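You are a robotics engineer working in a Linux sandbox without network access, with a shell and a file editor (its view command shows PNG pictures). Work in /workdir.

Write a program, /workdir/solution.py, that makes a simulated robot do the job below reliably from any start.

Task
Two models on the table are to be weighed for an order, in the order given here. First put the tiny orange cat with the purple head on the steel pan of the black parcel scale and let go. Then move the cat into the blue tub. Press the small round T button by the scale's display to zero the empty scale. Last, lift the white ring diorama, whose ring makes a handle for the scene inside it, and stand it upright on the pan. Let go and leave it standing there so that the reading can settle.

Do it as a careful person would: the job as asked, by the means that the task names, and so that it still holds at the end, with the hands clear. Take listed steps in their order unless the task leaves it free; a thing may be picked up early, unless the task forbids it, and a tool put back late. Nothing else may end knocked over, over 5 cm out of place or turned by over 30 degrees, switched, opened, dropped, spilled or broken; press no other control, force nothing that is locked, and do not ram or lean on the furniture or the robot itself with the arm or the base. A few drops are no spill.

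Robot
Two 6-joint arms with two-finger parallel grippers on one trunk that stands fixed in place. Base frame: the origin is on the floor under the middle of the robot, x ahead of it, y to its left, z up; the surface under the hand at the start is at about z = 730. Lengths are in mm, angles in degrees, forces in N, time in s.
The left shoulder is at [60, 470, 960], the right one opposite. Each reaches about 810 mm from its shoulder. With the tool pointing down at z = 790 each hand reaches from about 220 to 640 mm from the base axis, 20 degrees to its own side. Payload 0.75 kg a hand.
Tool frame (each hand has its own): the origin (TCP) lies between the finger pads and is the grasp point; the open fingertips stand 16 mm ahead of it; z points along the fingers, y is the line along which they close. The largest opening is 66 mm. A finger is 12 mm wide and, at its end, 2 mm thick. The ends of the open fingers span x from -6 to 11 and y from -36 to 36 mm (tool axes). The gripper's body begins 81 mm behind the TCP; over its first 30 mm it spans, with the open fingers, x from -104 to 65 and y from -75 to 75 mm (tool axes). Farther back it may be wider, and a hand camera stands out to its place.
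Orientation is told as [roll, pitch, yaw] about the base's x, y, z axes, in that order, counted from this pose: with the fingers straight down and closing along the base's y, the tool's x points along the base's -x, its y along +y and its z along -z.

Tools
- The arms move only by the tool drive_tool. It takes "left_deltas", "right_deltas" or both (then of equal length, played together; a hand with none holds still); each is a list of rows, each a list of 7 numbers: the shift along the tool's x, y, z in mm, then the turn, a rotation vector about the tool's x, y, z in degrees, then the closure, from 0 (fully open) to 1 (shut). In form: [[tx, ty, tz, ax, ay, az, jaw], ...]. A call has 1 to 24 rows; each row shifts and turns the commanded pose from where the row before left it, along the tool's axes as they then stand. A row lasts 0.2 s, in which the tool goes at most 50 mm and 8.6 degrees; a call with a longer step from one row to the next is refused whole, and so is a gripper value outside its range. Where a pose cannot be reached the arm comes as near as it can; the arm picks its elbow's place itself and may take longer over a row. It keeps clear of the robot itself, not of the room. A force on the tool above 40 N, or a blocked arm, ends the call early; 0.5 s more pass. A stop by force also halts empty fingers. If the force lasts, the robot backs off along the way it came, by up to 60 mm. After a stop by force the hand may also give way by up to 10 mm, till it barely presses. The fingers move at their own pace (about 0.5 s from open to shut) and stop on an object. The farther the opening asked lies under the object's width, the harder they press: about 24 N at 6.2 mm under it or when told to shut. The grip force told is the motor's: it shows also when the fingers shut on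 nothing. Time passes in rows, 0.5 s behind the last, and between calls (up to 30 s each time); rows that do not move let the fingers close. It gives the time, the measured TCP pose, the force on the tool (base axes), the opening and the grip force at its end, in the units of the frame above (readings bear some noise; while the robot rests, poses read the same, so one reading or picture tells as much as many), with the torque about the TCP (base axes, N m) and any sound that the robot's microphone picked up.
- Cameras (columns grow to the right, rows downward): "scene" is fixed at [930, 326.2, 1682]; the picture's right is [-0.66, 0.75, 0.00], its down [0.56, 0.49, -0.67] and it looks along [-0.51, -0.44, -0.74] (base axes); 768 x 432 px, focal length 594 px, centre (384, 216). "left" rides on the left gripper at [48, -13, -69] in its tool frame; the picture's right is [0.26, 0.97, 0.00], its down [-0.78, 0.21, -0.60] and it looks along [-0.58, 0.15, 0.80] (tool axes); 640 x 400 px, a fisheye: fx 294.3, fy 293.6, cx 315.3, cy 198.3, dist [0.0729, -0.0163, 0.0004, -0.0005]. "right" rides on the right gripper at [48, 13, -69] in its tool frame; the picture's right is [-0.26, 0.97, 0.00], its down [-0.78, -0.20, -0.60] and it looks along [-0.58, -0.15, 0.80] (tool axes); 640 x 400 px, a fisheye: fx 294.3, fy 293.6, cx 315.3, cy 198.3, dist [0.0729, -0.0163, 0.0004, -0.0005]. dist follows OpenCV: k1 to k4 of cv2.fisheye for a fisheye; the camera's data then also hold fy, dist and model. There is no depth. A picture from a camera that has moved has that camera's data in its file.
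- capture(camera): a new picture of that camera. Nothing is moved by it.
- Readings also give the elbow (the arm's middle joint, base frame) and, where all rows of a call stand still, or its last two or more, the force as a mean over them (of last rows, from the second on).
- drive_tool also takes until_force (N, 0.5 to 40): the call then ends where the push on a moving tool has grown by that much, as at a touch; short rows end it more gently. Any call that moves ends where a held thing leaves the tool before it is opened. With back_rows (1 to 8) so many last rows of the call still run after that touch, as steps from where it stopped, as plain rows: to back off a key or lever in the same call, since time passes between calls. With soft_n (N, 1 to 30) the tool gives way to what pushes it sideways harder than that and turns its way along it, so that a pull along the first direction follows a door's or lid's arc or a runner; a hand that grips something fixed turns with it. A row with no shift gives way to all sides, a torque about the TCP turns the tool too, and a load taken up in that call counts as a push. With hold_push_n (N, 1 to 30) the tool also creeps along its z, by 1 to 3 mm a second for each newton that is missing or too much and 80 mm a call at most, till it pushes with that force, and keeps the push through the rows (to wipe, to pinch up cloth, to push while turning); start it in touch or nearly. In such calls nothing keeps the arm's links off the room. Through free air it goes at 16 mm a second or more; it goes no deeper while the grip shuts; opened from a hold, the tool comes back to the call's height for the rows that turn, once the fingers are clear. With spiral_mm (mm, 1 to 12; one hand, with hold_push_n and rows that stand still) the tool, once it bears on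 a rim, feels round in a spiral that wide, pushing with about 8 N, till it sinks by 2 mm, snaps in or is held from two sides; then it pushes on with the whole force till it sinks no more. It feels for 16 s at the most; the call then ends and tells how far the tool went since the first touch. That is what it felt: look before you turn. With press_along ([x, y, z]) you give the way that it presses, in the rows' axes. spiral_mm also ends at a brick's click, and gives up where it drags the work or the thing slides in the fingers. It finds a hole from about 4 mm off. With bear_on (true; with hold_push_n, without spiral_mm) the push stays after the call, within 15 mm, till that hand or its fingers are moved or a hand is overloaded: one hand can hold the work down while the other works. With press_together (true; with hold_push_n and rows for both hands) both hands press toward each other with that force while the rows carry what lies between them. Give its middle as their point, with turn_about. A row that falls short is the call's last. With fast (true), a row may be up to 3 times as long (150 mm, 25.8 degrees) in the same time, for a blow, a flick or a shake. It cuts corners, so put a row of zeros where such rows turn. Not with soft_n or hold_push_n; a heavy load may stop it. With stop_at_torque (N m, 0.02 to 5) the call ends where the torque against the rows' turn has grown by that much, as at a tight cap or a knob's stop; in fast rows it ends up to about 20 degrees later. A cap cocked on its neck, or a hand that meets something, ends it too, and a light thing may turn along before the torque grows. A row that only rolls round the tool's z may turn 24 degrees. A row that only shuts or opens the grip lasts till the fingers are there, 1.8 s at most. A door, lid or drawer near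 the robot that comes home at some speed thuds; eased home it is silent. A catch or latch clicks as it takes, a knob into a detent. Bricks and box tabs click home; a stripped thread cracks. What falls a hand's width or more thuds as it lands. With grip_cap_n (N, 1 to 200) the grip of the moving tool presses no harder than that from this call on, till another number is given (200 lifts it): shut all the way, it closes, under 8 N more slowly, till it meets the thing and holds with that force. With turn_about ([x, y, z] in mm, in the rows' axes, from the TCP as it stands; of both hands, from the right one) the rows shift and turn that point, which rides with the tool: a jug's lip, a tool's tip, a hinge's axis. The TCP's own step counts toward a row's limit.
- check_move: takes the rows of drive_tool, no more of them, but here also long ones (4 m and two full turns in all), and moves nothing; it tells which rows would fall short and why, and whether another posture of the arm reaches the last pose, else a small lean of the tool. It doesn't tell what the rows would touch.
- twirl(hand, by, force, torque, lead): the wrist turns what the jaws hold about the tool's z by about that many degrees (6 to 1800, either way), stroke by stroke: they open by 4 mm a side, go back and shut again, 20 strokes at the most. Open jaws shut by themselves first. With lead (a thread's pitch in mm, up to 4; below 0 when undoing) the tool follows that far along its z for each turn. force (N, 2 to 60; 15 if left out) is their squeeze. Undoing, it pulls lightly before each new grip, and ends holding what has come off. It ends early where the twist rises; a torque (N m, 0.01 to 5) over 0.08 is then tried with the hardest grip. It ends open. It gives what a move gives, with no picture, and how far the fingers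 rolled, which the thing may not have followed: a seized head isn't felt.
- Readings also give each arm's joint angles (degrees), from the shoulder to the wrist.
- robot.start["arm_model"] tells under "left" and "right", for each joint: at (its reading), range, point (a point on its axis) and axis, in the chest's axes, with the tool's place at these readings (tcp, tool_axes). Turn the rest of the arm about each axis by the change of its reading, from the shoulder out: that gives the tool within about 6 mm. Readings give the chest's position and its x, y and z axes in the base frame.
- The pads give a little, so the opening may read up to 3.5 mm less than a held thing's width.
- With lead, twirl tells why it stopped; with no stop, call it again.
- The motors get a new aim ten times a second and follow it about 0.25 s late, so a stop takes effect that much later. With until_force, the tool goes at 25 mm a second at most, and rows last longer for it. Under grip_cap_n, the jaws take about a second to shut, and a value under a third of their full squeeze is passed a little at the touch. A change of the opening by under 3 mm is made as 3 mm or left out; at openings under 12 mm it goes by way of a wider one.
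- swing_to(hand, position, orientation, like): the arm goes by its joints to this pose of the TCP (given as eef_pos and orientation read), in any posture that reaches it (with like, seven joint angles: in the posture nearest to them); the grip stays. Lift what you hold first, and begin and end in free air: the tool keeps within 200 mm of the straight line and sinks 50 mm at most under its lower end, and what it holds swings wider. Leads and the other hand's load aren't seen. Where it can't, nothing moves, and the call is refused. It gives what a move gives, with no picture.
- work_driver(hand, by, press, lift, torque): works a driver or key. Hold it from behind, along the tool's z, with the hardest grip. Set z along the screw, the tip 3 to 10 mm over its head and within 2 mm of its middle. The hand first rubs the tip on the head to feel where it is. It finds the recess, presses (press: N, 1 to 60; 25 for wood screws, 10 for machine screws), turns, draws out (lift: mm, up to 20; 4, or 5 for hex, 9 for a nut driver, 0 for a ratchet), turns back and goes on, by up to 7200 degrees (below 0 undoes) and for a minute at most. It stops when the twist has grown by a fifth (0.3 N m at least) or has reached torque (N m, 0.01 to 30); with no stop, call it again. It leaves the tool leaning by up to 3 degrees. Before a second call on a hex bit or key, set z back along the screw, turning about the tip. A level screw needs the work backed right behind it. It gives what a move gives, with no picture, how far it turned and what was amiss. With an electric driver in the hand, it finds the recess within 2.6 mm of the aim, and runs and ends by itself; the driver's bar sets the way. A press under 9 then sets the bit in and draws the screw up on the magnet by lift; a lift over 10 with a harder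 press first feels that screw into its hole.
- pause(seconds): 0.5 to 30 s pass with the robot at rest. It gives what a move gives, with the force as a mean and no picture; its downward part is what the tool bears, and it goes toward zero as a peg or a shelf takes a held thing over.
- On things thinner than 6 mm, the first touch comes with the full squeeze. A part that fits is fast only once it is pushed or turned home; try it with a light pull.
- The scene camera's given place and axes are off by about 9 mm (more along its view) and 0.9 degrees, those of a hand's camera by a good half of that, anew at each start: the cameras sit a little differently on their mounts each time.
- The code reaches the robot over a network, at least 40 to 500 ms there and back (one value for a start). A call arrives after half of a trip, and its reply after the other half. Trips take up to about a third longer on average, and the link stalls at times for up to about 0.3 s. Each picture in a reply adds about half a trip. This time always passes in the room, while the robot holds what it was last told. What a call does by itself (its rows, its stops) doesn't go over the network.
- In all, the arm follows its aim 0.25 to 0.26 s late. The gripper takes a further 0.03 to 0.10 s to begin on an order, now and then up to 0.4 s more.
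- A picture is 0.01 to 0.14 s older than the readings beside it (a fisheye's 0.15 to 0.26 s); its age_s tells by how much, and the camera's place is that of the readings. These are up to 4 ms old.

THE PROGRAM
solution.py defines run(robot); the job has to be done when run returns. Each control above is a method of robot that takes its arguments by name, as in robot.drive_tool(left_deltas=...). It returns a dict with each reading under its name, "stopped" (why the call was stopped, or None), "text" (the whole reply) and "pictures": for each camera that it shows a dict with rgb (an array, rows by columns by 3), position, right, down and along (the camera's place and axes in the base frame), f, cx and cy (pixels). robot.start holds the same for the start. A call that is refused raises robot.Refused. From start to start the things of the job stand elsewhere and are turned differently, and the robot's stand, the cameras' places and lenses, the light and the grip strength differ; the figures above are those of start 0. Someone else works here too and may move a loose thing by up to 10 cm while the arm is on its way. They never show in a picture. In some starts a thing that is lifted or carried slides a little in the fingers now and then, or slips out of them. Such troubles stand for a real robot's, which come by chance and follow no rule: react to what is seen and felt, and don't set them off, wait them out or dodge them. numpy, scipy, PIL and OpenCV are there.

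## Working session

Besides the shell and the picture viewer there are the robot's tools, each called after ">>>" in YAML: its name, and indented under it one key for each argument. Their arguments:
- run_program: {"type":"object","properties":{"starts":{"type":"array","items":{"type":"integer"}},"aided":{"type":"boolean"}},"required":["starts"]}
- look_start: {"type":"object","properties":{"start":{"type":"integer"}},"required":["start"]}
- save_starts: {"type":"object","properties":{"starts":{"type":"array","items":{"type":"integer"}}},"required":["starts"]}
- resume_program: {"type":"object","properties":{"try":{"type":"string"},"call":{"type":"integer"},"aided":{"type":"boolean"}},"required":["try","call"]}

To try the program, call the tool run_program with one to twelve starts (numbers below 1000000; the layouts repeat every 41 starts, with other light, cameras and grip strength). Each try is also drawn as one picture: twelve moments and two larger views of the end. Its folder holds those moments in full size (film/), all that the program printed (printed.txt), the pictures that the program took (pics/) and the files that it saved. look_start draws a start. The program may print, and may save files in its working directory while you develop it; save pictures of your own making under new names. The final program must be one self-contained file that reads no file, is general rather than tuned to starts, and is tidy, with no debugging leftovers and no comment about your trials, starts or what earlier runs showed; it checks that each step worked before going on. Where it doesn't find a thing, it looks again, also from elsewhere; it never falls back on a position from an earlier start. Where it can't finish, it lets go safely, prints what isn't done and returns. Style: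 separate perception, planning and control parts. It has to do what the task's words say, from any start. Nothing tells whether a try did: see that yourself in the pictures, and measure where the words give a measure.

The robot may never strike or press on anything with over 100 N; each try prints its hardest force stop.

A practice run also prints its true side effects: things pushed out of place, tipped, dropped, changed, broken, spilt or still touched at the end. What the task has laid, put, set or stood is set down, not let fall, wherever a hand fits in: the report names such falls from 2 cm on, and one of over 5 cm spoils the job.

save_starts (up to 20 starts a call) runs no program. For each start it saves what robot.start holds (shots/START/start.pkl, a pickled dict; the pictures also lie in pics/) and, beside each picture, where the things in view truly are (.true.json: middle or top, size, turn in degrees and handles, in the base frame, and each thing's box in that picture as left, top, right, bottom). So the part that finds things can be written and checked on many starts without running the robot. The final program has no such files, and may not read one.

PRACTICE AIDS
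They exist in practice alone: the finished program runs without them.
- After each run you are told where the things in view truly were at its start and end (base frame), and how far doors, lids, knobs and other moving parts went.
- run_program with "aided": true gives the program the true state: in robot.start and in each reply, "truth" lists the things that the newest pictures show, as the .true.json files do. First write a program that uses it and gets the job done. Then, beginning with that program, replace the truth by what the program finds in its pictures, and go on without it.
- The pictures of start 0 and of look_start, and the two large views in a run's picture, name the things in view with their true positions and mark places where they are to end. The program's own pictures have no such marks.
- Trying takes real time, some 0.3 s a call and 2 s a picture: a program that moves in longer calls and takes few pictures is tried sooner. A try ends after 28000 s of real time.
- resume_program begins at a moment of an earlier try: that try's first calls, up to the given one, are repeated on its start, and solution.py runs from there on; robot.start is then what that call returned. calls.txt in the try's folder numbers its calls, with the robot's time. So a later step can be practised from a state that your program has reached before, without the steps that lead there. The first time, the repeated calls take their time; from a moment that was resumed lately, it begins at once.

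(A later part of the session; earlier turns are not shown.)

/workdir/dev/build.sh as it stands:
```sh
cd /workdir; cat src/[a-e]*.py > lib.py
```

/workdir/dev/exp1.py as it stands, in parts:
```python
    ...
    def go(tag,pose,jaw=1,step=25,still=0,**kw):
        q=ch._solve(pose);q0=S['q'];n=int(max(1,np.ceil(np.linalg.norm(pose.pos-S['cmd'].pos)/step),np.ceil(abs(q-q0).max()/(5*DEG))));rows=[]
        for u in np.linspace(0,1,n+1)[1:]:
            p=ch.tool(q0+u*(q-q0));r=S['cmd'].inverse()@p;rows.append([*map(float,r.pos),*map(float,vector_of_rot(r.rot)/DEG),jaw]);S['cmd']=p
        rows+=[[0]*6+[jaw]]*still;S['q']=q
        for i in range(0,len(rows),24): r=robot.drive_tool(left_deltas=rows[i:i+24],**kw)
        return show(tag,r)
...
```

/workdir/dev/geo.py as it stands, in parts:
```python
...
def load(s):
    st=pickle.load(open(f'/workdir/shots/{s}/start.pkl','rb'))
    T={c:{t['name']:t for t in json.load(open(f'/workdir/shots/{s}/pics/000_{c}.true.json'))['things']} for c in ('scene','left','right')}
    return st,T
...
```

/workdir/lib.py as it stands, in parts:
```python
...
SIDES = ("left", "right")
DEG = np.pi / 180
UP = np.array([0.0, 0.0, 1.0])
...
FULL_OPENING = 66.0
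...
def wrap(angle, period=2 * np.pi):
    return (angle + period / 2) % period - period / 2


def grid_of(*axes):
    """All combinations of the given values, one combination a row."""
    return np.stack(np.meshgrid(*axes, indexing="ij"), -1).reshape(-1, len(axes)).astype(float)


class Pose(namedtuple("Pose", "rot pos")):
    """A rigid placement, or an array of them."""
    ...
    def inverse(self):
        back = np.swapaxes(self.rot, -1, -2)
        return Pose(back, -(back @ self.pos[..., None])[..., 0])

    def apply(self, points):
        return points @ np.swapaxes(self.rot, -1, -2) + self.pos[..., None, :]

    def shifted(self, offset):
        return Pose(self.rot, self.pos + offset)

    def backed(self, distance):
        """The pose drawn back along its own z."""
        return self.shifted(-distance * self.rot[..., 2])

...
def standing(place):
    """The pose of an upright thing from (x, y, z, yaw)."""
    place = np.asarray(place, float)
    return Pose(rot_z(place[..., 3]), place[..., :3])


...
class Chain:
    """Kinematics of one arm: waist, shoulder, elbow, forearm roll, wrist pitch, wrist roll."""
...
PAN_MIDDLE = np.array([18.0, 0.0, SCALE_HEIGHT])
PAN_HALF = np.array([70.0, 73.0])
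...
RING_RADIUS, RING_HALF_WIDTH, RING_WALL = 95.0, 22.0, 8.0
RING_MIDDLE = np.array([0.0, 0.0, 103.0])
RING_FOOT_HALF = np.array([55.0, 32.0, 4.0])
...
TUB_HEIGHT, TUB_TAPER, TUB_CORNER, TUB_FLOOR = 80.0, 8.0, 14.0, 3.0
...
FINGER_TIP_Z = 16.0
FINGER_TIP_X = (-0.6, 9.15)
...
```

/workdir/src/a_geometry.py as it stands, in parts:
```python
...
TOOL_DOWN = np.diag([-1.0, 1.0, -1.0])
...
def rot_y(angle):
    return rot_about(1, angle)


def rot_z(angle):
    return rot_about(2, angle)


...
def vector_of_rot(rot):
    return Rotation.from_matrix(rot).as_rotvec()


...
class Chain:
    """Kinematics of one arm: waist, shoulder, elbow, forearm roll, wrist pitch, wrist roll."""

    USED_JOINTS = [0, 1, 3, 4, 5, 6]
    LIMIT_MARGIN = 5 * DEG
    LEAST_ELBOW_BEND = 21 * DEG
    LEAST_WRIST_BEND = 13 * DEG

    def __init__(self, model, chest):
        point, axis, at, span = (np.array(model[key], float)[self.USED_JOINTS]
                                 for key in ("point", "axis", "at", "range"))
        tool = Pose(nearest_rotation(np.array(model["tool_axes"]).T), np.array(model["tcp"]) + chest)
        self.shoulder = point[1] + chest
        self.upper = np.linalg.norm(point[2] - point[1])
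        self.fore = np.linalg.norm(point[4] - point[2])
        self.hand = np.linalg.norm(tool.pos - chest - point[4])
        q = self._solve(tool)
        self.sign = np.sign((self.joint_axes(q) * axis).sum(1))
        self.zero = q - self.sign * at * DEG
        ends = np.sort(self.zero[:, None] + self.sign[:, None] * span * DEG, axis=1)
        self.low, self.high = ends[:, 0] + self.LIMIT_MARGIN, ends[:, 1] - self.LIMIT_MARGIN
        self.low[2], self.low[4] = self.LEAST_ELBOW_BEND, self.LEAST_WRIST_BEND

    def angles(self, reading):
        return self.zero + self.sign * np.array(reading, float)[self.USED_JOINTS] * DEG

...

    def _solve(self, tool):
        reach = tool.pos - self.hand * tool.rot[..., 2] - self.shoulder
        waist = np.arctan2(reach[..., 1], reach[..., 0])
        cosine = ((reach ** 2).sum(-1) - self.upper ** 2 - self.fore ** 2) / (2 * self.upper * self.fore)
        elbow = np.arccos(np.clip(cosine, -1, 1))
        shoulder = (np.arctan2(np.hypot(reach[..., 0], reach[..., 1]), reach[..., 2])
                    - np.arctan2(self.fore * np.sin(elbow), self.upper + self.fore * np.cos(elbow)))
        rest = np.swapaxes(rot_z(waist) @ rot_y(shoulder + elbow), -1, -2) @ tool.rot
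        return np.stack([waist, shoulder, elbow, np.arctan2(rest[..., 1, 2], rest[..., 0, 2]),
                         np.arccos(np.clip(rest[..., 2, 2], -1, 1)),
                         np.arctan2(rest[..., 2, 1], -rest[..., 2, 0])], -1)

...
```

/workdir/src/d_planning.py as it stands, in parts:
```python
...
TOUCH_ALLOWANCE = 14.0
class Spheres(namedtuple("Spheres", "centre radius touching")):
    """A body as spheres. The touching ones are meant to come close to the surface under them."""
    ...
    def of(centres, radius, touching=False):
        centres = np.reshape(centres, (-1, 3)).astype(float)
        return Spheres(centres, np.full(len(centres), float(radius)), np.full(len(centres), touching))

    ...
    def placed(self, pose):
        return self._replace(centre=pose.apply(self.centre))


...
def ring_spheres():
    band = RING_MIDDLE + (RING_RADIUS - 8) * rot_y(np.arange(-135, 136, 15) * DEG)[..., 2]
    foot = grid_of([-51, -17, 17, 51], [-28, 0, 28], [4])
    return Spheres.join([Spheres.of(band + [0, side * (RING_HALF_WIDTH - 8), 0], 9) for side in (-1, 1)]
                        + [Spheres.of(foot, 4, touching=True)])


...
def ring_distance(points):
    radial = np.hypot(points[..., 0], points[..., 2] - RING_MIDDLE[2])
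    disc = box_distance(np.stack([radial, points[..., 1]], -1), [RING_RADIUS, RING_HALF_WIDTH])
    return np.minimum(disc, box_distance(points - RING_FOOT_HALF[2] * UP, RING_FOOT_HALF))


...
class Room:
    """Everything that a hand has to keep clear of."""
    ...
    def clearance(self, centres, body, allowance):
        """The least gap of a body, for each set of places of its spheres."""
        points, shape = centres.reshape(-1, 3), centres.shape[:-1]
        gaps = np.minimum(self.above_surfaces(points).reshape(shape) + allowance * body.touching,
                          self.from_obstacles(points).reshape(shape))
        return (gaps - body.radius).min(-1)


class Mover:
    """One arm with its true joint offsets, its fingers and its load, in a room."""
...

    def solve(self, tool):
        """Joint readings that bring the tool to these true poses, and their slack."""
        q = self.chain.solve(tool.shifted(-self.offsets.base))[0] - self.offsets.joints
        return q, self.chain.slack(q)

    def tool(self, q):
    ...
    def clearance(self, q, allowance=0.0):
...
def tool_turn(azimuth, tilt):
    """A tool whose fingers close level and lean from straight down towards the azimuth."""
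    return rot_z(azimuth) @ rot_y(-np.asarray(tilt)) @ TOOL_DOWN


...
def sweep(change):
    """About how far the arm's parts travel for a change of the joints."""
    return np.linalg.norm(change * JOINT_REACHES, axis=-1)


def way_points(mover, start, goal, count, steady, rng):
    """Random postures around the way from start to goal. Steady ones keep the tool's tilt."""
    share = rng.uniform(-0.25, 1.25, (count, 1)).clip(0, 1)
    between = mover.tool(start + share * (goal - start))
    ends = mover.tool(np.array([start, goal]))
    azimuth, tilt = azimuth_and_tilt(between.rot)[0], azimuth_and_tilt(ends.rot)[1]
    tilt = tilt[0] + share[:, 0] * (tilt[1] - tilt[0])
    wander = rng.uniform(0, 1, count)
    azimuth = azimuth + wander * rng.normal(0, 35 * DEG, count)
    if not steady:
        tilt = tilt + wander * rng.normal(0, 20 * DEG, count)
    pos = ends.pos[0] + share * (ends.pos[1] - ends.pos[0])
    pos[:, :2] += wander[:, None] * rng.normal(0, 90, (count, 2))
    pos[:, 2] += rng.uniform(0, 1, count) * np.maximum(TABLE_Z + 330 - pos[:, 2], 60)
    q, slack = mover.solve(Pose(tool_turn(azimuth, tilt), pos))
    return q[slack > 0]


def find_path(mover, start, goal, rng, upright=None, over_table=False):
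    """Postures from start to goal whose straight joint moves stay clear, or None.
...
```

```bash
cd /workdir && cat >> src/d_planning.py <<'E'


# ======================================================================================
# Planning: where and how to take a thing and to set it down
# ======================================================================================

HOVER = 50.0
LEAST_CLEARANCE = 5.0
FINGER_MIDDLE_X = 3.8
AZIMUTHS = np.arange(-180, 180, 10) * DEG

# hold(tilts) gives the tool's poses in the frame of the thing, which stands at its origin.
Handling = namedtuple("Handling", "hold tilts body opening widths lift keep_upright")
Spots = namedtuple("Spots", "place cost")
Stops = namedtuple("Stops", "place tilt q cost")
Transfer = namedtuple("Transfer", "side tilt source goal cost")


def cat_hold(tilt):
    """The belly between the pads, as low as the finger tips may go."""
    turn, in_tool = tool_turn(0.0, tilt), np.array([FINGER_MIDDLE_X, 0, FINGER_TIP_Z - 7])
    corners = grid_of(FINGER_TIP_X, [0], [FINGER_TIP_Z]) - in_tool
    lowest = (turn[..., 2, :] @ corners.T).min(-1)
    return Pose(turn, (5.0 - lowest)[..., None] * UP - turn @ in_tool)


def ring_hold(tilt):
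    """The top of the band between the pads, across its width."""
    turn, in_tool = tool_turn(0.0, tilt), np.array([FINGER_MIDDLE_X - 1, 0, 0])
    return Pose(turn, RING_MIDDLE + (RING_RADIUS - RING_WALL / 2) * UP - turn @ in_tool)


HANDLING = {
    "cat": Handling(cat_hold, np.arange(-30, 51, 5) * DEG, Spheres.of([0, 0, 12], 12, touching=True),
                    opening=48.0, widths=(13.0, 30.0), lift=50.0, keep_upright=False),
    "ring": Handling(ring_hold, np.arange(-55, 66, 5) * DEG, ring_spheres(),
                     opening=FULL_OPENING, widths=(36.0, 52.0), lift=32.0, keep_upright=True)}


def spots_around(frame, offsets, azimuths, cost):
    """Places (x, y, z, azimuth): each offset in a thing's frame with each azimuth."""
    points = np.repeat(frame.apply(offsets), len(azimuths), 0)
    return Spots(np.column_stack([points, np.tile(azimuths, len(offsets))]), np.repeat(cost, len(azimuths)))


def pan_spots(name, scale):
    if name == "cat":
        offsets = grid_of(np.arange(-40, 41, 20), np.arange(-42, 43, 14), [0])
        return spots_around(scale, PAN_MIDDLE + offsets, AZIMUTHS, (offsets ** 2).sum(1) / 28 ** 2)
    offsets = grid_of([-8, 0, 8], [-14, -7, 0, 7, 14], [0])
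    spots = spots_around(scale, PAN_MIDDLE + offsets, AZIMUTHS, (offsets ** 2).sum(1) / 8 ** 2)
    foot = (scale.inverse() @ standing(spots.place)).apply(grid_of([-1, 1], [-1, 1], [0]) * RING_FOOT_HALF)
    inside = (np.abs(foot - PAN_MIDDLE)[..., :2] < PAN_HALF - 3).all((1, 2))
    return Spots(spots.place[inside], spots.cost[inside])


def tub_spots(tub):
    """On the tub's floor or, where the hand doesn't fit that deep, as little above it as can be."""
    offsets = grid_of(np.arange(-54, 55, 18), np.arange(-88, 89, 22), [0, 7, 14, 26, 38])
    cost = offsets[:, 2] + np.maximum(offsets[:, 2] - 14, 0) * 3 + (offsets[:, :2] ** 2).sum(1) / 60 ** 2
    return spots_around(tub, offsets + TUB_FLOOR * UP, AZIMUTHS, cost)


def posture_cost(q, slack):
    return (q[:, 3] / (70 * DEG)) ** 2 + (q[:, 5] / (130 * DEG)) ** 2 + np.maximum(3 - slack / (2 * DEG), 0) ** 2


def rate_stops(mover, handling, spots, tilts):
    """The ways in which a hand can hold a thing at the spots, go in and out along its fingers and lift it."""
    fits = mover.room.clearance(standing(spots.place).apply(handling.body.centre), handling.body, 2 * TOUCH_ALLOWANCE)
    index, tilt = grid_of(np.arange(len(spots.cost)), tilts).T
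    index = index.astype(int)
    tool = standing(spots.place[index]) @ handling.hold(tilt)
    legs = [tool, tool.shifted(handling.lift * UP), tool.backed(HOVER),
            tool.shifted(handling.lift / 2 * UP), tool.backed(HOVER / 2)]
    q, slack = (np.array(column) for column in zip(*map(mover.solve, legs)))
    cost = spots.cost[index] + (tilt / (20 * DEG)) ** 2 + posture_cost(q[0], slack.min(0))
    alive = np.flatnonzero((slack.min(0) > 0) & (np.abs(q - q[0]).max((0, 2)) < 45 * DEG))
    alive = alive[np.argsort(cost[alive])[:9000]]
    gap = fits[index[alive]]
    for leg in q:
        gap = np.minimum(gap, mover.clearance(leg[alive], TOUCH_ALLOWANCE))
        alive, gap = alive[gap > LEAST_CLEARANCE], gap[gap > LEAST_CLEARANCE]
    cost = cost[alive] + 0.12 * np.maximum(20 - gap, 0) ** 2
    order = alive[np.argsort(cost)]
    return Stops(spots.place[index[order]], tilt[order], q[1][order], np.sort(cost))


def plan_transfers(mover, handling, sources, goals):
    """For each tilt the best way for one arm to take a thing from its source to a goal."""
    taken = rate_stops(mover, handling, sources, handling.tilts)
    set_down = rate_stops(mover, handling, goals, np.unique(taken.tilt))
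    plans = []
    for tilt in np.unique(set_down.tilt):
        a, b = (np.flatnonzero(stops.tilt == tilt)[:200] for stops in (taken, set_down))
        total = taken.cost[a, None] + set_down.cost[b] + sweep(taken.q[a, None] - set_down.q[b]) / 150
        i, j = np.unravel_index(total.argmin(), total.shape)
        plans.append(Transfer(mover.side, tilt, taken.place[a[i]], set_down.place[b[j]], total.min()))
    return plans
E
bash dev/build.sh; cat > dev/p1.py <<'E'
import sys,pickle,time;sys.path[:0]=['dev','.']
from lib import *
np.set_printoptions(precision=0,suppress=True,linewidth=200)
L=pickle.load(open('dev/L.pkl','rb'));st=pickle.load(open('shots/0/start.pkl','rb'))
CH={h:Chain(st['arm_model'][h],np.array(st['chest position'])) for h in SIDES}
Off=namedtuple('Off','joints base')(np.zeros(6),np.zeros(3))
class G:
    def __init__(s,T):
        sc=np.array(T['parcel scale']['centre'][:2]);s.sc=sc
        s.c=[(sc+p,r,h) for p,r,h in(((-34,362),24,25),((45,343),28,66),((-35,420),17,40),((30,410),24,36),((75,449),20,48))]
        s.tan=standing([*(sc+[350,190]),730,-145*DEG]).inverse()
    def clutter_distance(s,p):
        return np.min([np.hypot(np.maximum(np.linalg.norm(p[:,:2]-c,axis=1)-r,0),np.maximum(p[:,2]-730-h,0)) for c,r,h in s.c]+[ring_distance(s.tan.apply(p))],0)
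    def beyond_table(s,p): return s.sc[0]-120+20-p[:,0]
def setup(s):
    T=L[s];P={k:np.r_[T[n]['centre'][:2],730,(T[n]['yaw']+(90 if k=='scale' else 0))*DEG] for k,n in dict(scale='parcel scale',ring='ring diorama',tub='sorting tub',cat='model cat').items()}
    return P,G(T)
if __name__=='__main__':
  rng=np.random.default_rng(0)
  for s in range(41):
    P,g=setup(s);th={k:standing(P[k]) for k in('scale','ring','tub')};none=Spheres.of(np.zeros((0,3)),1);out='%2d'%s;t0=time.time()
    pan=th['scale'].apply(PAN_MIDDLE[None])[0]
    for name,src,goals,az in(('cat',P['cat'][:3],pan_spots('cat',th['scale']),AZIMUTHS),('cat',pan,tub_spots(th['tub']),AZIMUTHS),('ring',P['ring'][:3],pan_spots('ring',th['scale']),P['ring'][3]+np.array([0,np.pi]))):
        H=HANDLING[name];room=Room({k:v for k,v in th.items() if k!=name},g,835,none)
        sources=spots_around(standing([*src,0]),np.zeros((1,3)),az,[0])
        plans=sum([plan_transfers(Mover(h,CH[h],Off,room,H.opening),H,sources,goals) for h in SIDES],[])
        if not plans: out+=' | %-38s'%'NONE';continue
        p=min(plans,key=lambda p:p.cost);hold=H.hold(np.array(p.tilt))
        m=Mover(p.side,CH[p.side],Off,room,24 if name=='cat' else 44,H.body.placed(hold.inverse()))
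        q=[m.solve((standing(x)@hold).shifted(H.lift*UP))[0] for x in(p.source,p.goal)]
        path=find_path(m,*q,rng,hold.rot[2] if H.keep_upright else None,True)
        out+=' | %s t%3.0f az%4.0f>%4.0f h%2.0f c%3.0f '%(p.side[0],p.tilt/DEG,wrap(p.source[3])/DEG,p.goal[3]/DEG,p.goal[2]-733 if src is pan else 0,p.cost)+('NOPATH' if path is None else 'n%d z%4.0f'%(len(path),m.tool(path).pos[:,2].max()))
    print(out,'%.1fs'%(time.time()-t0),flush=True)
E
OMP_NUM_THREADS=1 python dev/p1.py
```

```text
 0 | r t 45 az  50> -70 h 0 c 34 n3 z 826 | r t 20 az 150>  10 h14 c 51 n3 z 906 | r t-45 az-176> 100 h 0 c 16 n3 z 990 2.3s
 1 | r t  5 az  60>  30 h 0 c  2 n3 z 836 | r t-25 az   0> 170 h14 c 46 n3 z 903 | r t 45 az  39> -70 h 0 c 14 n3 z1030 3.4s
 2 | l t 40 az  30> -60 h 0 c 16 n3 z 837 | r t-15 az  40>-180 h 7 c 21 n3 z 877 | r t-45 az-172> 110 h 0 c 13 n3 z 989 1.8s
 3 | l t 25 az-170> -60 h 0 c 17 n3 z 998 | r t  5 az  30> -30 h 0 c  4 n3 z 877 | r t-30 az 164>  90 h 0 c  7 n3 z 988 2.1s
 4 | r t 20 az  60> -60 h 0 c  6 n3 z 848 | r t-20 az  60>-180 h14 c 30 n3 z 875 | l t 55 az -11> -70 h 0 c 21 n3 z1018 2.8s
 5 | r t-30 az-150>  90 h 0 c 14 n4 z 909 | r t-25 az -40>-150 h14 c 39 n3 z 881 | l t-55 az-169> 130 h 0 c 21 n3 z 987 2.0s
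 6 | r t-30 az-130> 140 h 0 c  9 n3 z 817 | r t-25 az  80>-180 h14 c 52 n3 z 867 | l t-55 az 169> 130 h 0 c 22 n3 z 972 2.8s
 7 | r t 30 az  40> -60 h 0 c  9 n4 z 995 | r t-20 az  40>-180 h14 c 35 n3 z 874 | r t-15 az-174>  70 h 0 c  4 n3 z 982 3.8s
 8 | r t  5 az -20>   0 h 0 c  3 n3 z 847 | r t 25 az 160>  40 h 0 c 15 n3 z 889 | l t 50 az -22> -60 h 0 c 17 n3 z 989 2.8s
 9 | l t 25 az-180> -60 h 0 c 25 n3 z 963 | r t 35 az 160>  20 h 0 c 16 n3 z 908 | r t-35 az-171> 100 h 0 c 10 n3 z 990 1.5s
10 | r t 20 az  60> -70 h 0 c  7 n4 z 949 | r t-30 az   0>-150 h26 c 98 n3 z 913 | r t 20 az  29> -80 h 0 c  6 n3 z 995 3.2s
11 | l t 35 az-140> -50 h 0 c 21 NOPATH | r t 25 az 160>  10 h38 c131 n3 z 879 | r t-35 az 175> 110 h 0 c  9 n3 z 976 3.3s
12 | r t  0 az  60>  40 h 0 c  2 n3 z 869 | r t 20 az 150>  40 h 0 c  8 n3 z 878 | r t-45 az 173> 110 h 0 c 13 n3 z 980 3.2s
13 | r t  0 az  70>  40 h 0 c  2 n3 z 837 | r t-30 az  90>-170 h26 c 86 n3 z 877 | NONE                                   2.8s
14 | NONE                                   | r t  0 az  30> -30 h 0 c  3 n3 z 905 | r t  5 az  -1>  10 h 0 c  3 n3 z 986 2.0s
15 | r t  5 az  40>  20 h 0 c  4 n3 z 942 | r t 20 az 150>  10 h 0 c  7 n3 z 883 | r t-20 az -76>  30 h 0 c  5 n3 z 981 2.9s
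16 | l t 45 az  10> -50 h 0 c 21 n4 z 838 | r t-15 az  50>-180 h14 c 20 n3 z 877 | r t-45 az-179> 110 h 0 c 13 n3 z 988 1.1s
17 | NONE                                   | r t 30 az-110> -20 h38 c133 n3 z 899 | r t-10 az 144>  60 h 0 c  4 n3 z 974 1.2s
18 | l t 35 az-160> -50 h 0 c 25 n4 z1011 | r t 10 az  70>  50 h 0 c  5 n3 z 862 | r t 10 az  21> -10 h 0 c  4 n2 z 974 2.8s
19 | r t 20 az  50> -50 h 0 c  5 n3 z 844 | r t 35 az 160>  20 h26 c 91 n4 z 876 | r t 45 az  38> -70 h 0 c 13 n3 z 995 2.5s
20 | r t  0 az  40>  30 h 0 c  3 n3 z 903 | r t-20 az  20>-140 h14 c 38 n3 z 864 | r t 20 az  39> -70 h 0 c  6 n3 z 998 2.5s
21 | r t 15 az  70>  30 h 0 c  5 n3 z 821 | r t  5 az  20> -40 h 0 c  5 n3 z 883 | l t 65 az  -7> -80 h 0 c 30 n3 z1032 2.5s
22 | r t 30 az  60> -80 h 0 c  9 n4 z 886 | r t-25 az  10>-140 h14 c 43 n3 z 880 | NONE                                   2.1s
23 | r t 35 az  70> -60 h 0 c 10 n3 z 821 | r t-15 az  50>-180 h14 c 29 n3 z 905 | l t 55 az -72> -70 h 0 c 21 n3 z 992 1.7s
24 | l t 45 az -10> -50 h 0 c 39 n5 z 971 | r t-30 az -10>-130 h26 c 82 n3 z 891 | l t 55 az  -9> -70 h 0 c 21 n3 z1024 1.3s
25 | r t  5 az  40>  20 h 0 c  3 n3 z 902 | r t-20 az  20>-130 h14 c 34 n3 z 878 | r t 35 az  22> -70 h 0 c  9 n3 z1015 2.5s
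26 | l t 25 az-170> -60 h 0 c 16 n3 z 843 | r t-25 az  10>-140 h14 c 50 n3 z 925 | l t 50 az  -9> -60 h 0 c 15 n3 z 989 1.6s
27 | r t 40 az  30> -70 h 0 c 13 n4 z 895 | r t-10 az  10>-150 h 0 c 24 n3 z 893 | r t-40 az-169> 110 h 0 c 11 n3 z 985 2.2s
28 | r t 35 az  70> -70 h 0 c 12 n3 z 826 | r t 25 az 160>  40 h 7 c 25 n3 z 898 | l t 55 az -34> -70 h 0 c 25 n4 z1037 1.8s
29 | r t-15 az-140>  80 h 0 c  5 n2 z 819 | r t-20 az   0>-140 h14 c 30 n3 z 880 | l t 55 az -24> -70 h 0 c 21 n3 z 986 2.3s
30 | r t 20 az  70> -60 h 0 c 11 n4 z1015 | r t 30 az 160>  30 h38 c133 n3 z 905 | r t  5 az   2>   0 h 0 c  2 n3 z 986 2.8s
31 | l t 35 az  50> -60 h 0 c 19 n4 z1014 | r t 25 az 160>  20 h38 c129 n3 z 876 | l t-55 az 151> 130 h 0 c 23 n3 z 983 1.8s
32 | r t 45 az  50> -50 h 0 c 25 n4 z1008 | r t 20 az 140>  30 h14 c 48 n3 z 871 | r t-25 az 173> 100 h 0 c  6 n3 z 980 2.5s
33 | l t 50 az  50> -30 h 0 c 65 n3 z 855 | r t 30 az 160> -20 h38 c139 n3 z 920 | r t-25 az-148> 100 h 0 c  7 n3 z 987 1.4s
34 | r t 20 az  60> -50 h 0 c  5 n3 z 838 | r t 30 az 150>  40 h14 c 27 n3 z 876 | r t-50 az-177> 120 h 0 c 16 n3 z1011 3.3s
35 | NONE                                   | r t-15 az  30>-180 h14 c 21 n3 z 867 | r t  5 az  -1>  10 h 0 c  3 n3 z 976 2.0s
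36 | r t 15 az  70>  40 h 0 c  6 n4 z 999 | r t-20 az  10>-170 h14 c 39 n3 z 903 | r t  5 az   1>  20 h 0 c  3 n3 z 979 4.2s
37 | r t 40 az 110> 170 h 0 c 14 n4 z 945 | r t 25 az-100> -10 h 0 c 16 n3 z 871 | r t-15 az-155>  70 h 0 c  5 n3 z 986 3.2s
38 | r t 25 az  60> -60 h 0 c  7 n3 z 821 | r t-25 az  80> 170 h14 c 45 n3 z 884 | l t 55 az -22> -70 h 0 c 21 n3 z 989 3.2s
39 | r t 40 az  30> -40 h 0 c 13 n5 z 967 | r t 30 az 150>  10 h14 c 26 n3 z 929 | r t-50 az 163> 120 h 0 c 18 n3 z 972 2.8s
40 | NONE                                   | r t 40 az 160>  10 h 7 c 25 n3 z 937 | r t-35 az 163>  90 h 0 c  9 n3 z 978 1.6s
```

```bash
cd /workdir && cat > dev/c17.py <<'E'
import sys,pickle;sys.path[:0]=['dev','.']
from lib import *
np.set_printoptions(precision=1,suppress=True,linewidth=200)
st=pickle.load(open('shots/0/start.pkl','rb'));m=st['arm_model']['right']
ch=Chain(m,np.array(st['chest position']))
print(np.array(m['range']).T,ch.sign,ch.zero/DEG,ch.low/DEG,ch.high/DEG,sep='\n')
E
python dev/c17.py; ls runs/004_start0; grep -h "fall short\|reach" runs/004_start0/printed.txt | head -20
```

```text
[[-175. -104.    0.    2. -175. -105. -175.]
 [ 175.   70.    0.  178.  175.  126.  175.]]
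[1. 1. 1. 1. 1. 1.]
[ -0.   11.2 -11.2  -0.   -0.    0.1]
[-170.   -87.8   21.  -170.    13.  -169.9]
[170.   76.2 161.8 170.  121.  170.1]
calls.txt
film
film.png
log.pkl
pics
printed.txt
solution.py
right hand would fall short: row 1 (row 1: the arm is stretched; short by 331.0 mm and 0.0 degrees; no clear posture reaches the last pose from here)
```

```bash
cd /workdir && cat > dev/exp2.py <<'E'
np.set_printoptions(precision=1,suppress=True,linewidth=200)
def run(robot):
    h='left';st=robot.start;ch=Chain(st['arm_model'][h],np.array(st['chest position']))
    robot.swing_to(hand=h,position=[380,420,1000],orientation=[0,0,0])
    S=dict(cmd=Pose(TOOL_DOWN,np.array([380,420,1000.])));S['q']=ch._solve(S['cmd'])
    def rows_to(q,step=25,deg=5):
        q0=S['q'];n=int(max(1,np.ceil(np.linalg.norm(ch.tool(q).pos-S['cmd'].pos)/step),np.ceil(abs(q-q0).max()/(deg*DEG))));rows=[];c=S['cmd']
        for u in np.linspace(0,1,n+1)[1:]:
            p=ch.tool(q0+u*(q-q0));r=c.inverse()@p;rows.append([*map(float,r.pos),*map(float,vector_of_rot(r.rot)/DEG),0]);c=p
        return rows,c
    def go(q,**kw):
        q=np.array(q)*DEG;rows,S['cmd']=rows_to(q,**kw);S['q']=q;rows+=[[0]*7]*2
        for i in range(0,len(rows),24): r=robot.drive_tool(left_deltas=rows[i:i+24])
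        print(r['time_s'],q/DEG,(ch.angles(r[h+'_joint angles'])-q)/DEG,r['stopped'] or '')
    go([0,20,80,0,30,0]);go([0,20,80,0,-30,0]);go([0,20,80,0,30,0])
    go([-15,15,85,25,-35,20]);go([5,25,70,-30,25,-40]);go([-20,10,90,40,-20,40]);go([0,20,80,-60,15,30]);go([0,20,80,30,-15,30],deg=4);go([0,20,80,0,2,0]);go([10,20,80,20,-2,30]);go([0,20,80,0,-25,0]);go([0,20,80,0,40,0])
    go([0,50,30,0,70,0])
    for e in(24,20,16,12,8,4):
        rows,_=rows_to(np.array([0,65-e/2,e,0,85-e/2,0])*DEG,step=10,deg=2);print(e,robot.check_move(left_deltas=rows)['text'][:110])
    for e in(22,18,14,10,6,14,25): go([0,65-e/2,e,0,85-e/2,0],deg=3)
E
cat src/a_geometry.py dev/exp2.py > solution.py
```

```text
(no output)
```

>>> run_program:
  starts: [0]
  aided: true

```text
start 0: the program crashed; ended at 17 s after 6 calls; force stops 0; side effects: none; picture: runs/007_start0/film.png
truly, at the start (base frame, mm): model cat middle [329.0, 164.0, 750.0], turned 49.0 degrees; parcel scale pan top [438.0, -220.0, 748.0], turned -90.0 degrees; sorting tub middle [748.0, -259.0, 770.0], turned -85.0 degrees; parcel scale tare button middle [334.0, -275.0, 749.0], slid to -0.0 (shut 0.0, open 2.0); ring diorama middle [504.0, 32.0, 829.0], turned 4.0 degrees; parcel scale middle [420.0, -220.0, 739.0], turned -90.0 degrees; model turtle middle [386.0, 142.0, 738.0], turned -121.0 degrees; model mushroom middle [465.0, 123.0, 761.0], turned -105.0 degrees; model penguin middle [385.0, 200.0, 747.0], turned -144.0 degrees; model frog middle [450.0, 190.0, 745.0], turned -142.0 degrees; model crystal middle [495.0, 229.0, 751.0], turned -139.0 degrees
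truly, at the end (base frame, mm): model cat middle [329.0, 164.0, 750.0], turned 49.0 degrees; parcel scale pan top [438.0, -220.0, 748.0], turned -90.0 degrees; sorting tub middle [748.0, -259.0, 770.0], turned -85.0 degrees; parcel scale tare button middle [334.0, -275.0, 749.0], slid to -0.0 (shut 0.0, open 2.0); ring diorama middle [504.0, 32.0, 829.0], turned 4.0 degrees; parcel scale middle [420.0, -220.0, 739.0], turned -90.0 degrees
truly, parts that move: parcel scale tare button slides from 0 (shut) to 2 (open) mm: -0 at the start, -0 to -0 on the way, -0 at the end; first jointed lizard first link turns from -30 (shut) to 30 (open) degrees: 14 at the start, 14 to 14 on the way, 14 at the end; first jointed lizard second link turns from -30 (shut) to 30 (open) degrees: 18 at the start, 18 to 18 on the way, 18 at the end; first jointed lizard third link turns from -30 (shut) to 30 (open) degrees: 8 at the start, 8 to 8 on the way, 8 at the end
5.3 [ 0. 20. 80.  0. 30.  0.] [-0.2  0.1  0.9  0.2  0.4 -0.4] 
8.8 [  0.  20.  80.   0. -30.   0.] [-0.1  0.3  0.8  0.1  0.8  0. ] 
12.4 [ 0. 20. 80.  0. 30.  0.] [-0.1  0.3  0.7  0.8 -0.  -0.7] 
16.2 [-15.  15.  85.  25. -35.  20.] [ 0.1  2.1  0.1  0.   0.5 -0.1] 
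Traceback (most recent call last):
  File "solution.py", line 204, in run
    go([-15,15,85,25,-35,20]);go([5,25,70,-30,25,-40]);go([-20,10,90,40,-20,40]);go([0,20,80,-60,15,30]);go([0,20,80,30,-15,30],deg=4);go([0,20,80,0,2,0]);go([10,20,80,20,-2,30]);go([0,20,80,0,-25,0]);go([0,20,80,0,40,0])
                              ~~^^^^^^^^^^^^^^^^^^^^^^
  File "solution.py", line 201, in go
    for i in range(0,len(rows),24): r=robot.drive_tool(left_deltas=rows[i:i+24])
                                      ~~~~~~~~~~~~~~~~^^^^^^^^^^^^^^^^^^^^^^^^^^
Refused: row 1 steps farther than a row can; nothing moved
```

```bash
cd /workdir && sed -i 's/step=25,deg=5/step=25,deg=3.5/; s/,deg=4)/,deg=2.8)/' dev/exp2.py && cat src/a_geometry.py dev/exp2.py > solution.py
```

```text
(no output)
```

>>> run_program:
  starts: [0]
  aided: true

```text
start 0: the program ran to its end; ended at 81 s after 30 calls; force stops 0; side effects: none; picture: runs/008_start0/film.png
truly, at the start (base frame, mm): model cat middle [329.0, 164.0, 750.0], turned 49.0 degrees; parcel scale pan top [438.0, -220.0, 748.0], turned -90.0 degrees; sorting tub middle [748.0, -259.0, 770.0], turned -85.0 degrees; parcel scale tare button middle [334.0, -275.0, 749.0], slid to -0.0 (shut 0.0, open 2.0); ring diorama middle [504.0, 32.0, 829.0], turned 4.0 degrees; parcel scale middle [420.0, -220.0, 739.0], turned -90.0 degrees; model turtle middle [386.0, 142.0, 738.0], turned -121.0 degrees; model mushroom middle [465.0, 123.0, 761.0], turned -105.0 degrees; model penguin middle [385.0, 200.0, 747.0], turned -144.0 degrees; model frog middle [450.0, 190.0, 745.0], turned -142.0 degrees; model crystal middle [495.0, 229.0, 751.0], turned -139.0 degrees
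truly, at the end (base frame, mm): model cat middle [329.0, 164.0, 750.0], turned 49.0 degrees; parcel scale pan top [438.0, -220.0, 748.0], turned -90.0 degrees; sorting tub middle [748.0, -259.0, 770.0], turned -85.0 degrees; parcel scale tare button middle [334.0, -275.0, 749.0], slid to -0.0 (shut 0.0, open 2.0); ring diorama middle [504.0, 32.0, 829.0], turned 4.0 degrees; model frog middle [840.0, 330.0, 757.0], turned -137.0 degrees; parcel scale middle [420.0, -220.0, 739.0], turned -90.0 degrees; jointed lizard middle [743.0, 232.0, 741.0], turned -152.0 degrees; first jointed lizard first link middle [706.0, 208.0, 738.0], turned to 14.0 degrees (shut -30.0, open 30.0); first jointed lizard second link middle [687.0, 185.0, 738.0], turned to 18.0 degrees (shut -30.0, open 30.0); model cat middle [1000.0, 367.0, 790.0], turned -117.0 degrees; model snail middle [909.0, 225.0, 760.0], turned -109.0 degrees; model crystal middle [495.0, 229.0, 751.0], turned -139.0 degrees; first jointed lizard third link middle [674.0, 158.0, 737.0], turned to 8.0 degrees (shut -30.0, open 30.0); first jointed lizard fourth link middle [660.0, 133.0, 736.0], turned to -16.0 degrees (shut -30.0, open 30.0); jointed lizard middle [804.0, 142.0, 741.0], turned -172.0 degrees
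truly, parts that move: parcel scale tare button slides from 0 (shut) to 2 (open) mm: -0 at the start, -0 to -0 on the way, -0 at the end; first jointed lizard first link turns from -30 (shut) to 30 (open) degrees: 14 at the start, 14 to 14 on the way, 14 at the end; first jointed lizard second link turns from -30 (shut) to 30 (open) degrees: 18 at the start, 18 to 18 on the way, 18 at the end; first jointed lizard third link turns from -30 (shut) to 30 (open) degrees: 8 at the start, 8 to 8 on the way, 8 at the end; first jointed lizard fourth link turns from -30 (shut) to 30 (open) degrees: -16 at the start, -16 to -16 on the way, -16 at the end; second jointed lizard first link turns from -30 (shut) to 30 (open) degrees: 14 at the start, 14 to 14 on the way, 14 at the end
6.1 [ 0. 20. 80.  0. 30.  0.] [-0.1  0.3  0.6 -0.3  0.8  0.1] 
10.9 [  0.  20.  80.   0. -30.   0.] [-0.   0.4  0.4 -0.3  1.1  0.2] 
15.8 [ 0. 20. 80.  0. 30.  0.] [-0.   0.6  0.2 -0.1 -0.1  0. ] 
20.7 [-15.  15.  85.  25. -35.  20.] [ 0.1  2.5 -0.3  0.1  0.7 -0.1] 
25.5 [  5.  25.  70. -30.  25. -40.] [-0.3  0.5  0.5  0.5 -0.1 -0.5] 
32.1 [-20.  10.  90.  40. -20.  40.] [ 0.2  2.3  0.1 -0.5 -0.   0.5] 
39.9 [  0.  20.  80. -60.  15.  30.] [-0.2  0.5  0.6  0.3 -0.2 -0.1] 
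48.5 [  0.  20.  80.  30. -15.  30.] [-0.1  0.9  0.1  0.8  0.4 -0.4] 
51.5 [ 0. 20. 80.  0.  2.  0.] [-0.   0.9  0.1  1.1  0.1 -1.4] 
54.6 [10. 20. 80. 20. -2. 30.] [-0.2  0.9 -0.   3.3  0.4 -3.4] 
57.6 [  0.  20.  80.   0. -25.   0.] [-0.   0.9 -0.  -0.4  0.3  0.7] 
62.6 [ 0. 20. 80.  0. 40.  0.] [-0.1  0.9 -0.  -0.1 -0.  -0.1] 
66.9 [ 0. 50. 30.  0. 70.  0.] [-0.   0.9 -0.   0.1 -0.   0. ] 
24 every row is in reach
20 every row is in reach
16 every row is in reach
12 every row is in reach
8 every row is in reach
4 every row is in reach
70.4 [ 0. 54. 22.  0. 74.  0.] [-0.   1.1 -0.2  0.1  0.1  0. ] 
72.0 [ 0. 56. 18.  0. 76.  0.] [-0.   0.7  0.5  0.1 -0.2  0. ] 
73.7 [ 0. 58. 14.  0. 78.  0.] [-0.   1.1 -0.3  0.1  0.1  0. ] 
75.3 [ 0. 60. 10.  0. 80.  0.] [-0.   1.3 -0.9  0.1  0.5  0. ] 
76.9 [ 0. 62.  6.  0. 82.  0.] [-0.   0.6  0.8  0.1 -0.4  0. ] 
78.7 [ 0. 58. 14.  0. 78.  0.] [-0.   3.9 -1.5  0.1  0.9  0. ] 
80.7 [ 0.  52.5 25.   0.  72.5  0. ] [-0.   3.5 -0.7  0.1  0.5  0. ]
```

```bash
cd /workdir && python - <<'E'
import re
p='src/a_geometry.py';s=open(p).read()
s=s.replace("""    LEAST_ELBOW_BEND = 21 * DEG
    LEAST_WRIST_BEND = 13 * DEG
""","""    LEAST_ELBOW_BEND = 15 * DEG
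    WRIST_BEND = (14 * DEG, 110 * DEG)
""")
s=s.replace("q = self._solve(tool)\n        self.sign","q = self.solve(tool, 1)\n        self.sign")
s=s.replace("self.low[2], self.low[4] = self.LEAST_ELBOW_BEND, self.LEAST_WRIST_BEND","self.low[2], self.high[4] = self.LEAST_ELBOW_BEND, self.WRIST_BEND[1]")
i=s.index("    def _solve(self, tool):")
s=s[:i]+'''    def solve(self, tool, bend):
        """Joint angles for tool poses, with the wrist bent to the side that `bend` (+1 or -1) names."""
        reach = tool.pos - self.hand * tool.rot[..., 2] - self.shoulder
        waist = np.arctan2(reach[..., 1], reach[..., 0])
        cosine = ((reach ** 2).sum(-1) - self.upper ** 2 - self.fore ** 2) / (2 * self.upper * self.fore)
        elbow = np.arccos(np.clip(cosine, -1, 1))
        shoulder = (np.arctan2(np.hypot(reach[..., 0], reach[..., 1]), reach[..., 2])
                    - np.arctan2(self.fore * np.sin(elbow), self.upper + self.fore * np.cos(elbow)))
        rest = np.swapaxes(rot_z(waist) @ rot_y(shoulder + elbow), -1, -2) @ tool.rot
        return np.stack([waist, shoulder, elbow, np.arctan2(bend * rest[..., 1, 2], bend * rest[..., 0, 2]),
                         bend * np.arccos(np.clip(rest[..., 2, 2], -1, 1)),
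                         np.arctan2(bend * rest[..., 2, 1], -bend * rest[..., 2, 0])], -1)

    def slack(self, q):
        """How far the joints are from their limits and from a straight wrist (below 0: no good)."""
        return np.minimum(np.minimum(q - self.low, self.high - q).min(-1), np.abs(q[..., 4]) - self.WRIST_BEND[0])
'''
open(p,'w').write(s)
p='src/d_planning.py';s=open(p).read()
s=s.replace('''    def solve(self, tool):
        """Joint readings that bring the tool to these true poses, and their slack."""
        q = self.chain.solve(tool.shifted(-self.offsets.base))[0] - self.offsets.joints
        return q, self.chain.slack(q)
''','''    def solve(self, tool, bend):
        """Joint readings that bring the tool to these true poses, and their slack."""
        true = self.chain.solve(tool.shifted(-self.offsets.base), bend)
        q = true - self.offsets.joints
        return q, np.minimum(self.chain.slack(q), self.chain.slack(true))
''')
s=s.replace("q, slack = mover.solve(Pose(tool_turn(azimuth, tilt), pos))\n    return q[slack > 0]","q, slack = mover.solve(Pose(tool_turn(azimuth, tilt), pos), rng.choice(np.sign([start[4], goal[4]]), count))\n    return q[slack > 0]")
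i=s.index("def rate_stops")
s=s[:i]+'''def rate_stops(mover, handling, spots, tilts, along_fingers):
    """The ways in which a hand can hold a thing at the spots and rise from there, best first.
    With `along_fingers` it also has room to come in that way."""
    fits = mover.room.clearance(standing(spots.place).apply(handling.body.centre), handling.body, 2 * TOUCH_ALLOWANCE)
    index, tilt, bend = grid_of(np.flatnonzero(fits > LEAST_CLEARANCE), tilts, [-1, 1]).T
    index = index.astype(int)
    tool = standing(spots.place[index]) @ handling.hold(tilt)
    q, slack = mover.solve(tool, bend)
    cost = spots.cost[index] + (tilt / (22 * DEG)) ** 2 + posture_cost(q, slack)
    alive = np.argsort(np.where(slack > 0, cost, np.inf))[:min((slack > 0).sum(), 30000)]
    legs = [tool.shifted(share * handling.lift * UP) for share in (0, 0.5, 1)]
    legs += [tool.backed(share * HOVER) for share in (0.5, 1) if along_fingers]
    gap = fits[index]
    for leg in legs:
        there, slack = mover.solve(leg.pick(alive), bend[alive])
        gap[alive] = np.minimum(gap[alive], mover.clearance(there, TOUCH_ALLOWANCE))
        alive = alive[(gap[alive] > LEAST_CLEARANCE) & (slack > 0) & (np.abs(there - q[alive]).max(1) < 30 * DEG)]
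    cost += 0.12 * np.maximum(20 - gap, 0) ** 2
    alive = alive[np.argsort(cost[alive])]
    return Stops(spots.place[index[alive]], tilt[alive], q[alive], cost[alive])


def plan_transfers(mover, handling, sources, goals):
    """For each tilt the best way for one arm to take a thing from its source to a goal."""
    taken = rate_stops(mover, handling, sources, handling.tilts, along_fingers=True)
    set_down = rate_stops(mover, handling, goals, np.unique(taken.tilt), along_fingers=False)
    plans = []
    for tilt in np.unique(set_down.tilt):
        a, b = (np.flatnonzero(stops.tilt == tilt)[:200] for stops in (taken, set_down))
        total = taken.cost[a, None] + set_down.cost[b] + sweep(taken.q[a, None] - set_down.q[b]) / 150
        i, j = np.unravel_index(total.argmin(), total.shape)
        plans.append(Transfer(mover.side, taken.pick(a[i]), set_down.pick(b[j]), total.min()))
    return plans
'''
s=s.replace('''Stops = namedtuple("Stops", "place tilt q cost")
Transfer = namedtuple("Transfer", "side tilt source goal cost")
''','''Transfer = namedtuple("Transfer", "side source goal cost")


class Stops(namedtuple("Stops", "place tilt q cost")):
    """Ways to hold a thing at a place (x, y, z, azimuth of the tool), with the arm's posture."""

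    def pick(self, index):
        return Stops(*(column[index] for column in self))
''')
open(p,'w').write(s)
p='dev/p1.py';s=open(p).read()
s=s.replace("H.hold(np.array(p.tilt))","H.hold(np.array(p.source.tilt))").replace("m.solve((standing(x)@hold).shifted(H.lift*UP))[0]","m.solve((standing(x.place)@hold).shifted(H.lift*UP),np.sign(x.q[4]))[0]")
s=s.replace("p.tilt/DEG,wrap(p.source[3])/DEG,p.goal[3]/DEG,p.goal[2]-733","p.source.tilt/DEG,wrap(p.source.place[3])/DEG,p.goal.place[3]/DEG,p.goal.place[2]-733")
open(p,'w').write(s)
E
bash dev/build.sh; OMP_NUM_THREADS=1 python dev/p1.py
```

```text
 0 | r t 45 az  50> -70 h 0 c 33 n3 z 826 | r t 20 az 150>  10 h14 c 50 n3 z 864 | r t-45 az-176> 100 h 0 c 12 n3 z1018 2.5s
 1 | r t  5 az  60>  30 h 0 c  2 n3 z 856 | r t-25 az  10> 170 h14 c 45 n3 z 897 | r t 40 az  39> -70 h 0 c 10 n3 z 996 5.4s
 2 | l t 40 az  30> -60 h 0 c 15 n3 z 875 | r t 35 az 150>  10 h 0 c 12 n3 z 917 | r t-40 az-172> 110 h 0 c 10 n3 z 984 3.0s
 3 | l t 25 az-170> -60 h 0 c 17 n4 z1009 | r t  5 az  30> -30 h 0 c  4 n3 z 887 | r t-20 az 164>  60 h 0 c  5 n3 z 973 3.3s
 4 | r t 20 az  60> -60 h 0 c  6 n3 z 883 | r t 40 az 150>  20 h 0 c 26 n3 z 913 | l t 55 az -11> -60 h 0 c 16 n3 z1010 4.9s
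 5 | r t 45 az  30> -60 h 0 c 13 n4 z 887 | r t 45 az 140>  20 h14 c 39 n3 z 939 | l t 55 az  11> -50 h 0 c 16 n3 z1000 3.3s
 6 | r t-30 az-130> 140 h 0 c  8 n3 z 852 | r t-25 az  70>-180 h14 c 51 n3 z 890 | l t 55 az -11> -60 h 0 c 17 n3 z 995 4.1s
 7 | r t 30 az  40> -60 h 0 c  9 n4 z 980 | r t 45 az 140>  20 h 0 c 33 n3 z 998 | r t-15 az-174>  70 h 0 c  4 n3 z 996 5.4s
 8 | r t  5 az -20>   0 h 0 c  3 n3 z 827 | r t 35 az 160>  20 h 0 c 10 n3 z 898 | l t 45 az -22> -70 h 0 c 13 n3 z1010 6.1s
 9 | l t 25 az-180> -60 h 0 c 24 n4 z 927 | r t 40 az 160>  20 h 0 c 12 n3 z 884 | r t-35 az-171> 100 h 0 c  8 n3 z 975 2.8s
10 | r t 20 az  60> -70 h 0 c  6 n4 z 913 | r t-30 az   0>-150 h26 c 97 n3 z 869 | r t 15 az  29> -60 h 0 c  5 n2 z 975 5.0s
11 | l t 40 az -30> -50 h 0 c 18 n4 z 960 | r t 25 az 160>  10 h38 c130 n3 z 897 | r t-25 az 175>  90 h 0 c  5 n3 z 977 1.6s
12 | r t  5 az  60>  30 h 0 c  2 n3 z 847 | r t 20 az 150>  40 h 0 c  7 n3 z 882 | r t-40 az 173> 110 h 0 c 10 n3 z 982 6.1s
13 | r t  5 az  70>  40 h 0 c  2 n3 z 844 | r t-30 az  90>-170 h26 c 84 n3 z 866 | NONE                                   5.2s
14 | l t 40 az  10> -50 h 0 c 50 NOPATH | r t  0 az  30> -30 h 0 c  3 n3 z 891 | r t  0 az  -1>  30 h 0 c  3 n3 z 988 4.7s
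15 | r t  5 az  40>  20 h 0 c  4 n3 z 921 | r t 20 az 150>  10 h 0 c  6 n3 z 910 | r t-15 az -76>  30 h 0 c  5 n3 z 984 5.6s
16 | l t 40 az   0> -70 h 0 c 19 n4 z 866 | r t 40 az 150>  30 h 0 c 15 n3 z 906 | r t-40 az-179> 110 h 0 c 10 n3 z 989 2.4s
17 | NONE                                   | r t 30 az-110> -20 h38 c132 n3 z 893 | r t -5 az -36>  20 h 0 c  3 n3 z 976 1.5s
18 | l t 30 az-160> -50 h 0 c 20 NOPATH | r t 10 az  70>  50 h 0 c  5 n3 z 875 | r t  5 az  21>  20 h 0 c  3 n2 z 974 5.1s
19 | r t 20 az  60>  30 h 0 c  5 n3 z 821 | r t 35 az 160>  20 h26 c 90 n3 z 902 | r t 40 az  38> -70 h 0 c 10 n3 z 981 3.9s
20 | r t  0 az  40>  30 h 0 c  3 n4 z 868 | r t-20 az  10>-140 h14 c 37 n3 z 895 | r t 15 az  39> -50 h 0 c  5 n2 z 975 4.9s
21 | r t 15 az  70>  30 h 0 c  5 n3 z 846 | r t 10 az  60>  50 h 0 c  5 n3 z 865 | l t 60 az  -7> -70 h 0 c 21 n3 z 993 5.1s
22 | r t 30 az  60> -80 h 0 c  8 n3 z 877 | r t-25 az  10>-140 h14 c 42 n3 z 896 | NONE                                   3.0s
23 | r t 35 az  70> -60 h 0 c  9 n3 z 844 | r t 45 az 140>  20 h 0 c 26 n3 z 913 | l t 55 az -72> -70 h 0 c 17 n3 z 983 3.5s
24 | l t 45 az -10> -70 h 0 c 35 n4 z 967 | r t-30 az -10>-130 h26 c 81 n3 z 895 | l t 55 az  -9> -60 h 0 c 16 n3 z1019 1.8s
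25 | r t  5 az  40>  20 h 0 c  3 n3 z 904 | r t-20 az  20>-130 h14 c 34 n3 z 891 | r t 30 az  22> -80 h 0 c  7 n3 z 999 5.5s
26 | l t 25 az-170> -60 h 0 c 16 n3 z 886 | r t 50 az 160>  30 h14 c 49 n3 z 948 | l t 45 az  -9> -50 h 0 c 12 n3 z 997 2.5s
27 | r t 40 az  30> -60 h 0 c 11 n4 z 938 | r t 30 az 150>  10 h 0 c 23 n3 z 881 | r t-35 az-169> 110 h 0 c  9 n3 z 977 4.4s
28 | r t 40 az  60> -60 h 0 c 11 n3 z 832 | r t 40 az 110>  40 h 0 c 18 n3 z 876 | l t-50 az 146> 110 h 0 c 19 NOPATH 7.1s
29 | r t 20 az  70>  40 h 0 c  5 n3 z 833 | r t 30 az 150>  10 h 0 c 21 n3 z 925 | l t 55 az -24> -60 h 0 c 16 n3 z 985 4.3s
30 | r t 20 az  70> -60 h 0 c 10 n5 z 986 | r t 30 az 160>  30 h38 c132 n3 z 889 | r t  0 az   2>  20 h 0 c  2 n3 z 986 2.7s
31 | l t 35 az -60> -60 h 0 c 17 n4 z1039 | r t 25 az 160>  20 h38 c128 n3 z 926 | l t 55 az -29> -60 h 0 c 18 n3 z 976 1.1s
32 | r t 45 az  50> -50 h 0 c 24 n4 z1023 | r t 20 az 140>  30 h14 c 47 n3 z 894 | r t-20 az 173>  80 h 0 c  4 n3 z 979 3.1s
33 | l t 45 az -40> -70 h 0 c 49 n4 z 941 | r t 30 az 150> -20 h38 c138 n3 z 886 | r t 25 az  32> -70 h 0 c  5 n3 z 991 1.2s
34 | r t 20 az  70>  30 h 0 c  5 n3 z 853 | r t 40 az 140>  30 h 0 c 19 n3 z 943 | r t-45 az-177> 110 h 0 c 12 n3 z 991 4.8s
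35 | l t 35 az-180> -50 h 0 c 36 n4 z 982 | r t 40 az 160>  30 h 0 c 17 n3 z 931 | r t  5 az  -1>  10 h 0 c  3 n3 z 974 5.0s
36 | r t 15 az  70>  40 h 0 c  6 n4 z 952 | r t-20 az  10>-170 h14 c 38 n3 z 882 | r t  5 az   1>  10 h 0 c  3 n3 z1007 5.8s
37 | r t 40 az 110> 170 h 0 c 12 n4 z 946 | r t 35 az 160>  10 h 0 c 10 n3 z 918 | r t 15 az  25> -50 h 0 c  4 n3 z 980 3.7s
38 | r t 25 az  60> -60 h 0 c  6 n3 z 821 | r t 45 az 140>  10 h 7 c 44 n3 z 960 | l t 55 az -22> -60 h 0 c 17 n3 z 977 4.0s
39 | r t 40 az  30> -40 h 0 c 11 n4 z 977 | r t 30 az 150>  20 h 0 c 19 n3 z 880 | r t-45 az 163> 110 h 0 c 11 n3 z 977 3.9s
40 | NONE                                   | r t 40 az 160>  10 h 0 c 18 n3 z 902 | r t-30 az 163>  70 h 0 c  7 n3 z1001 2.6s
```

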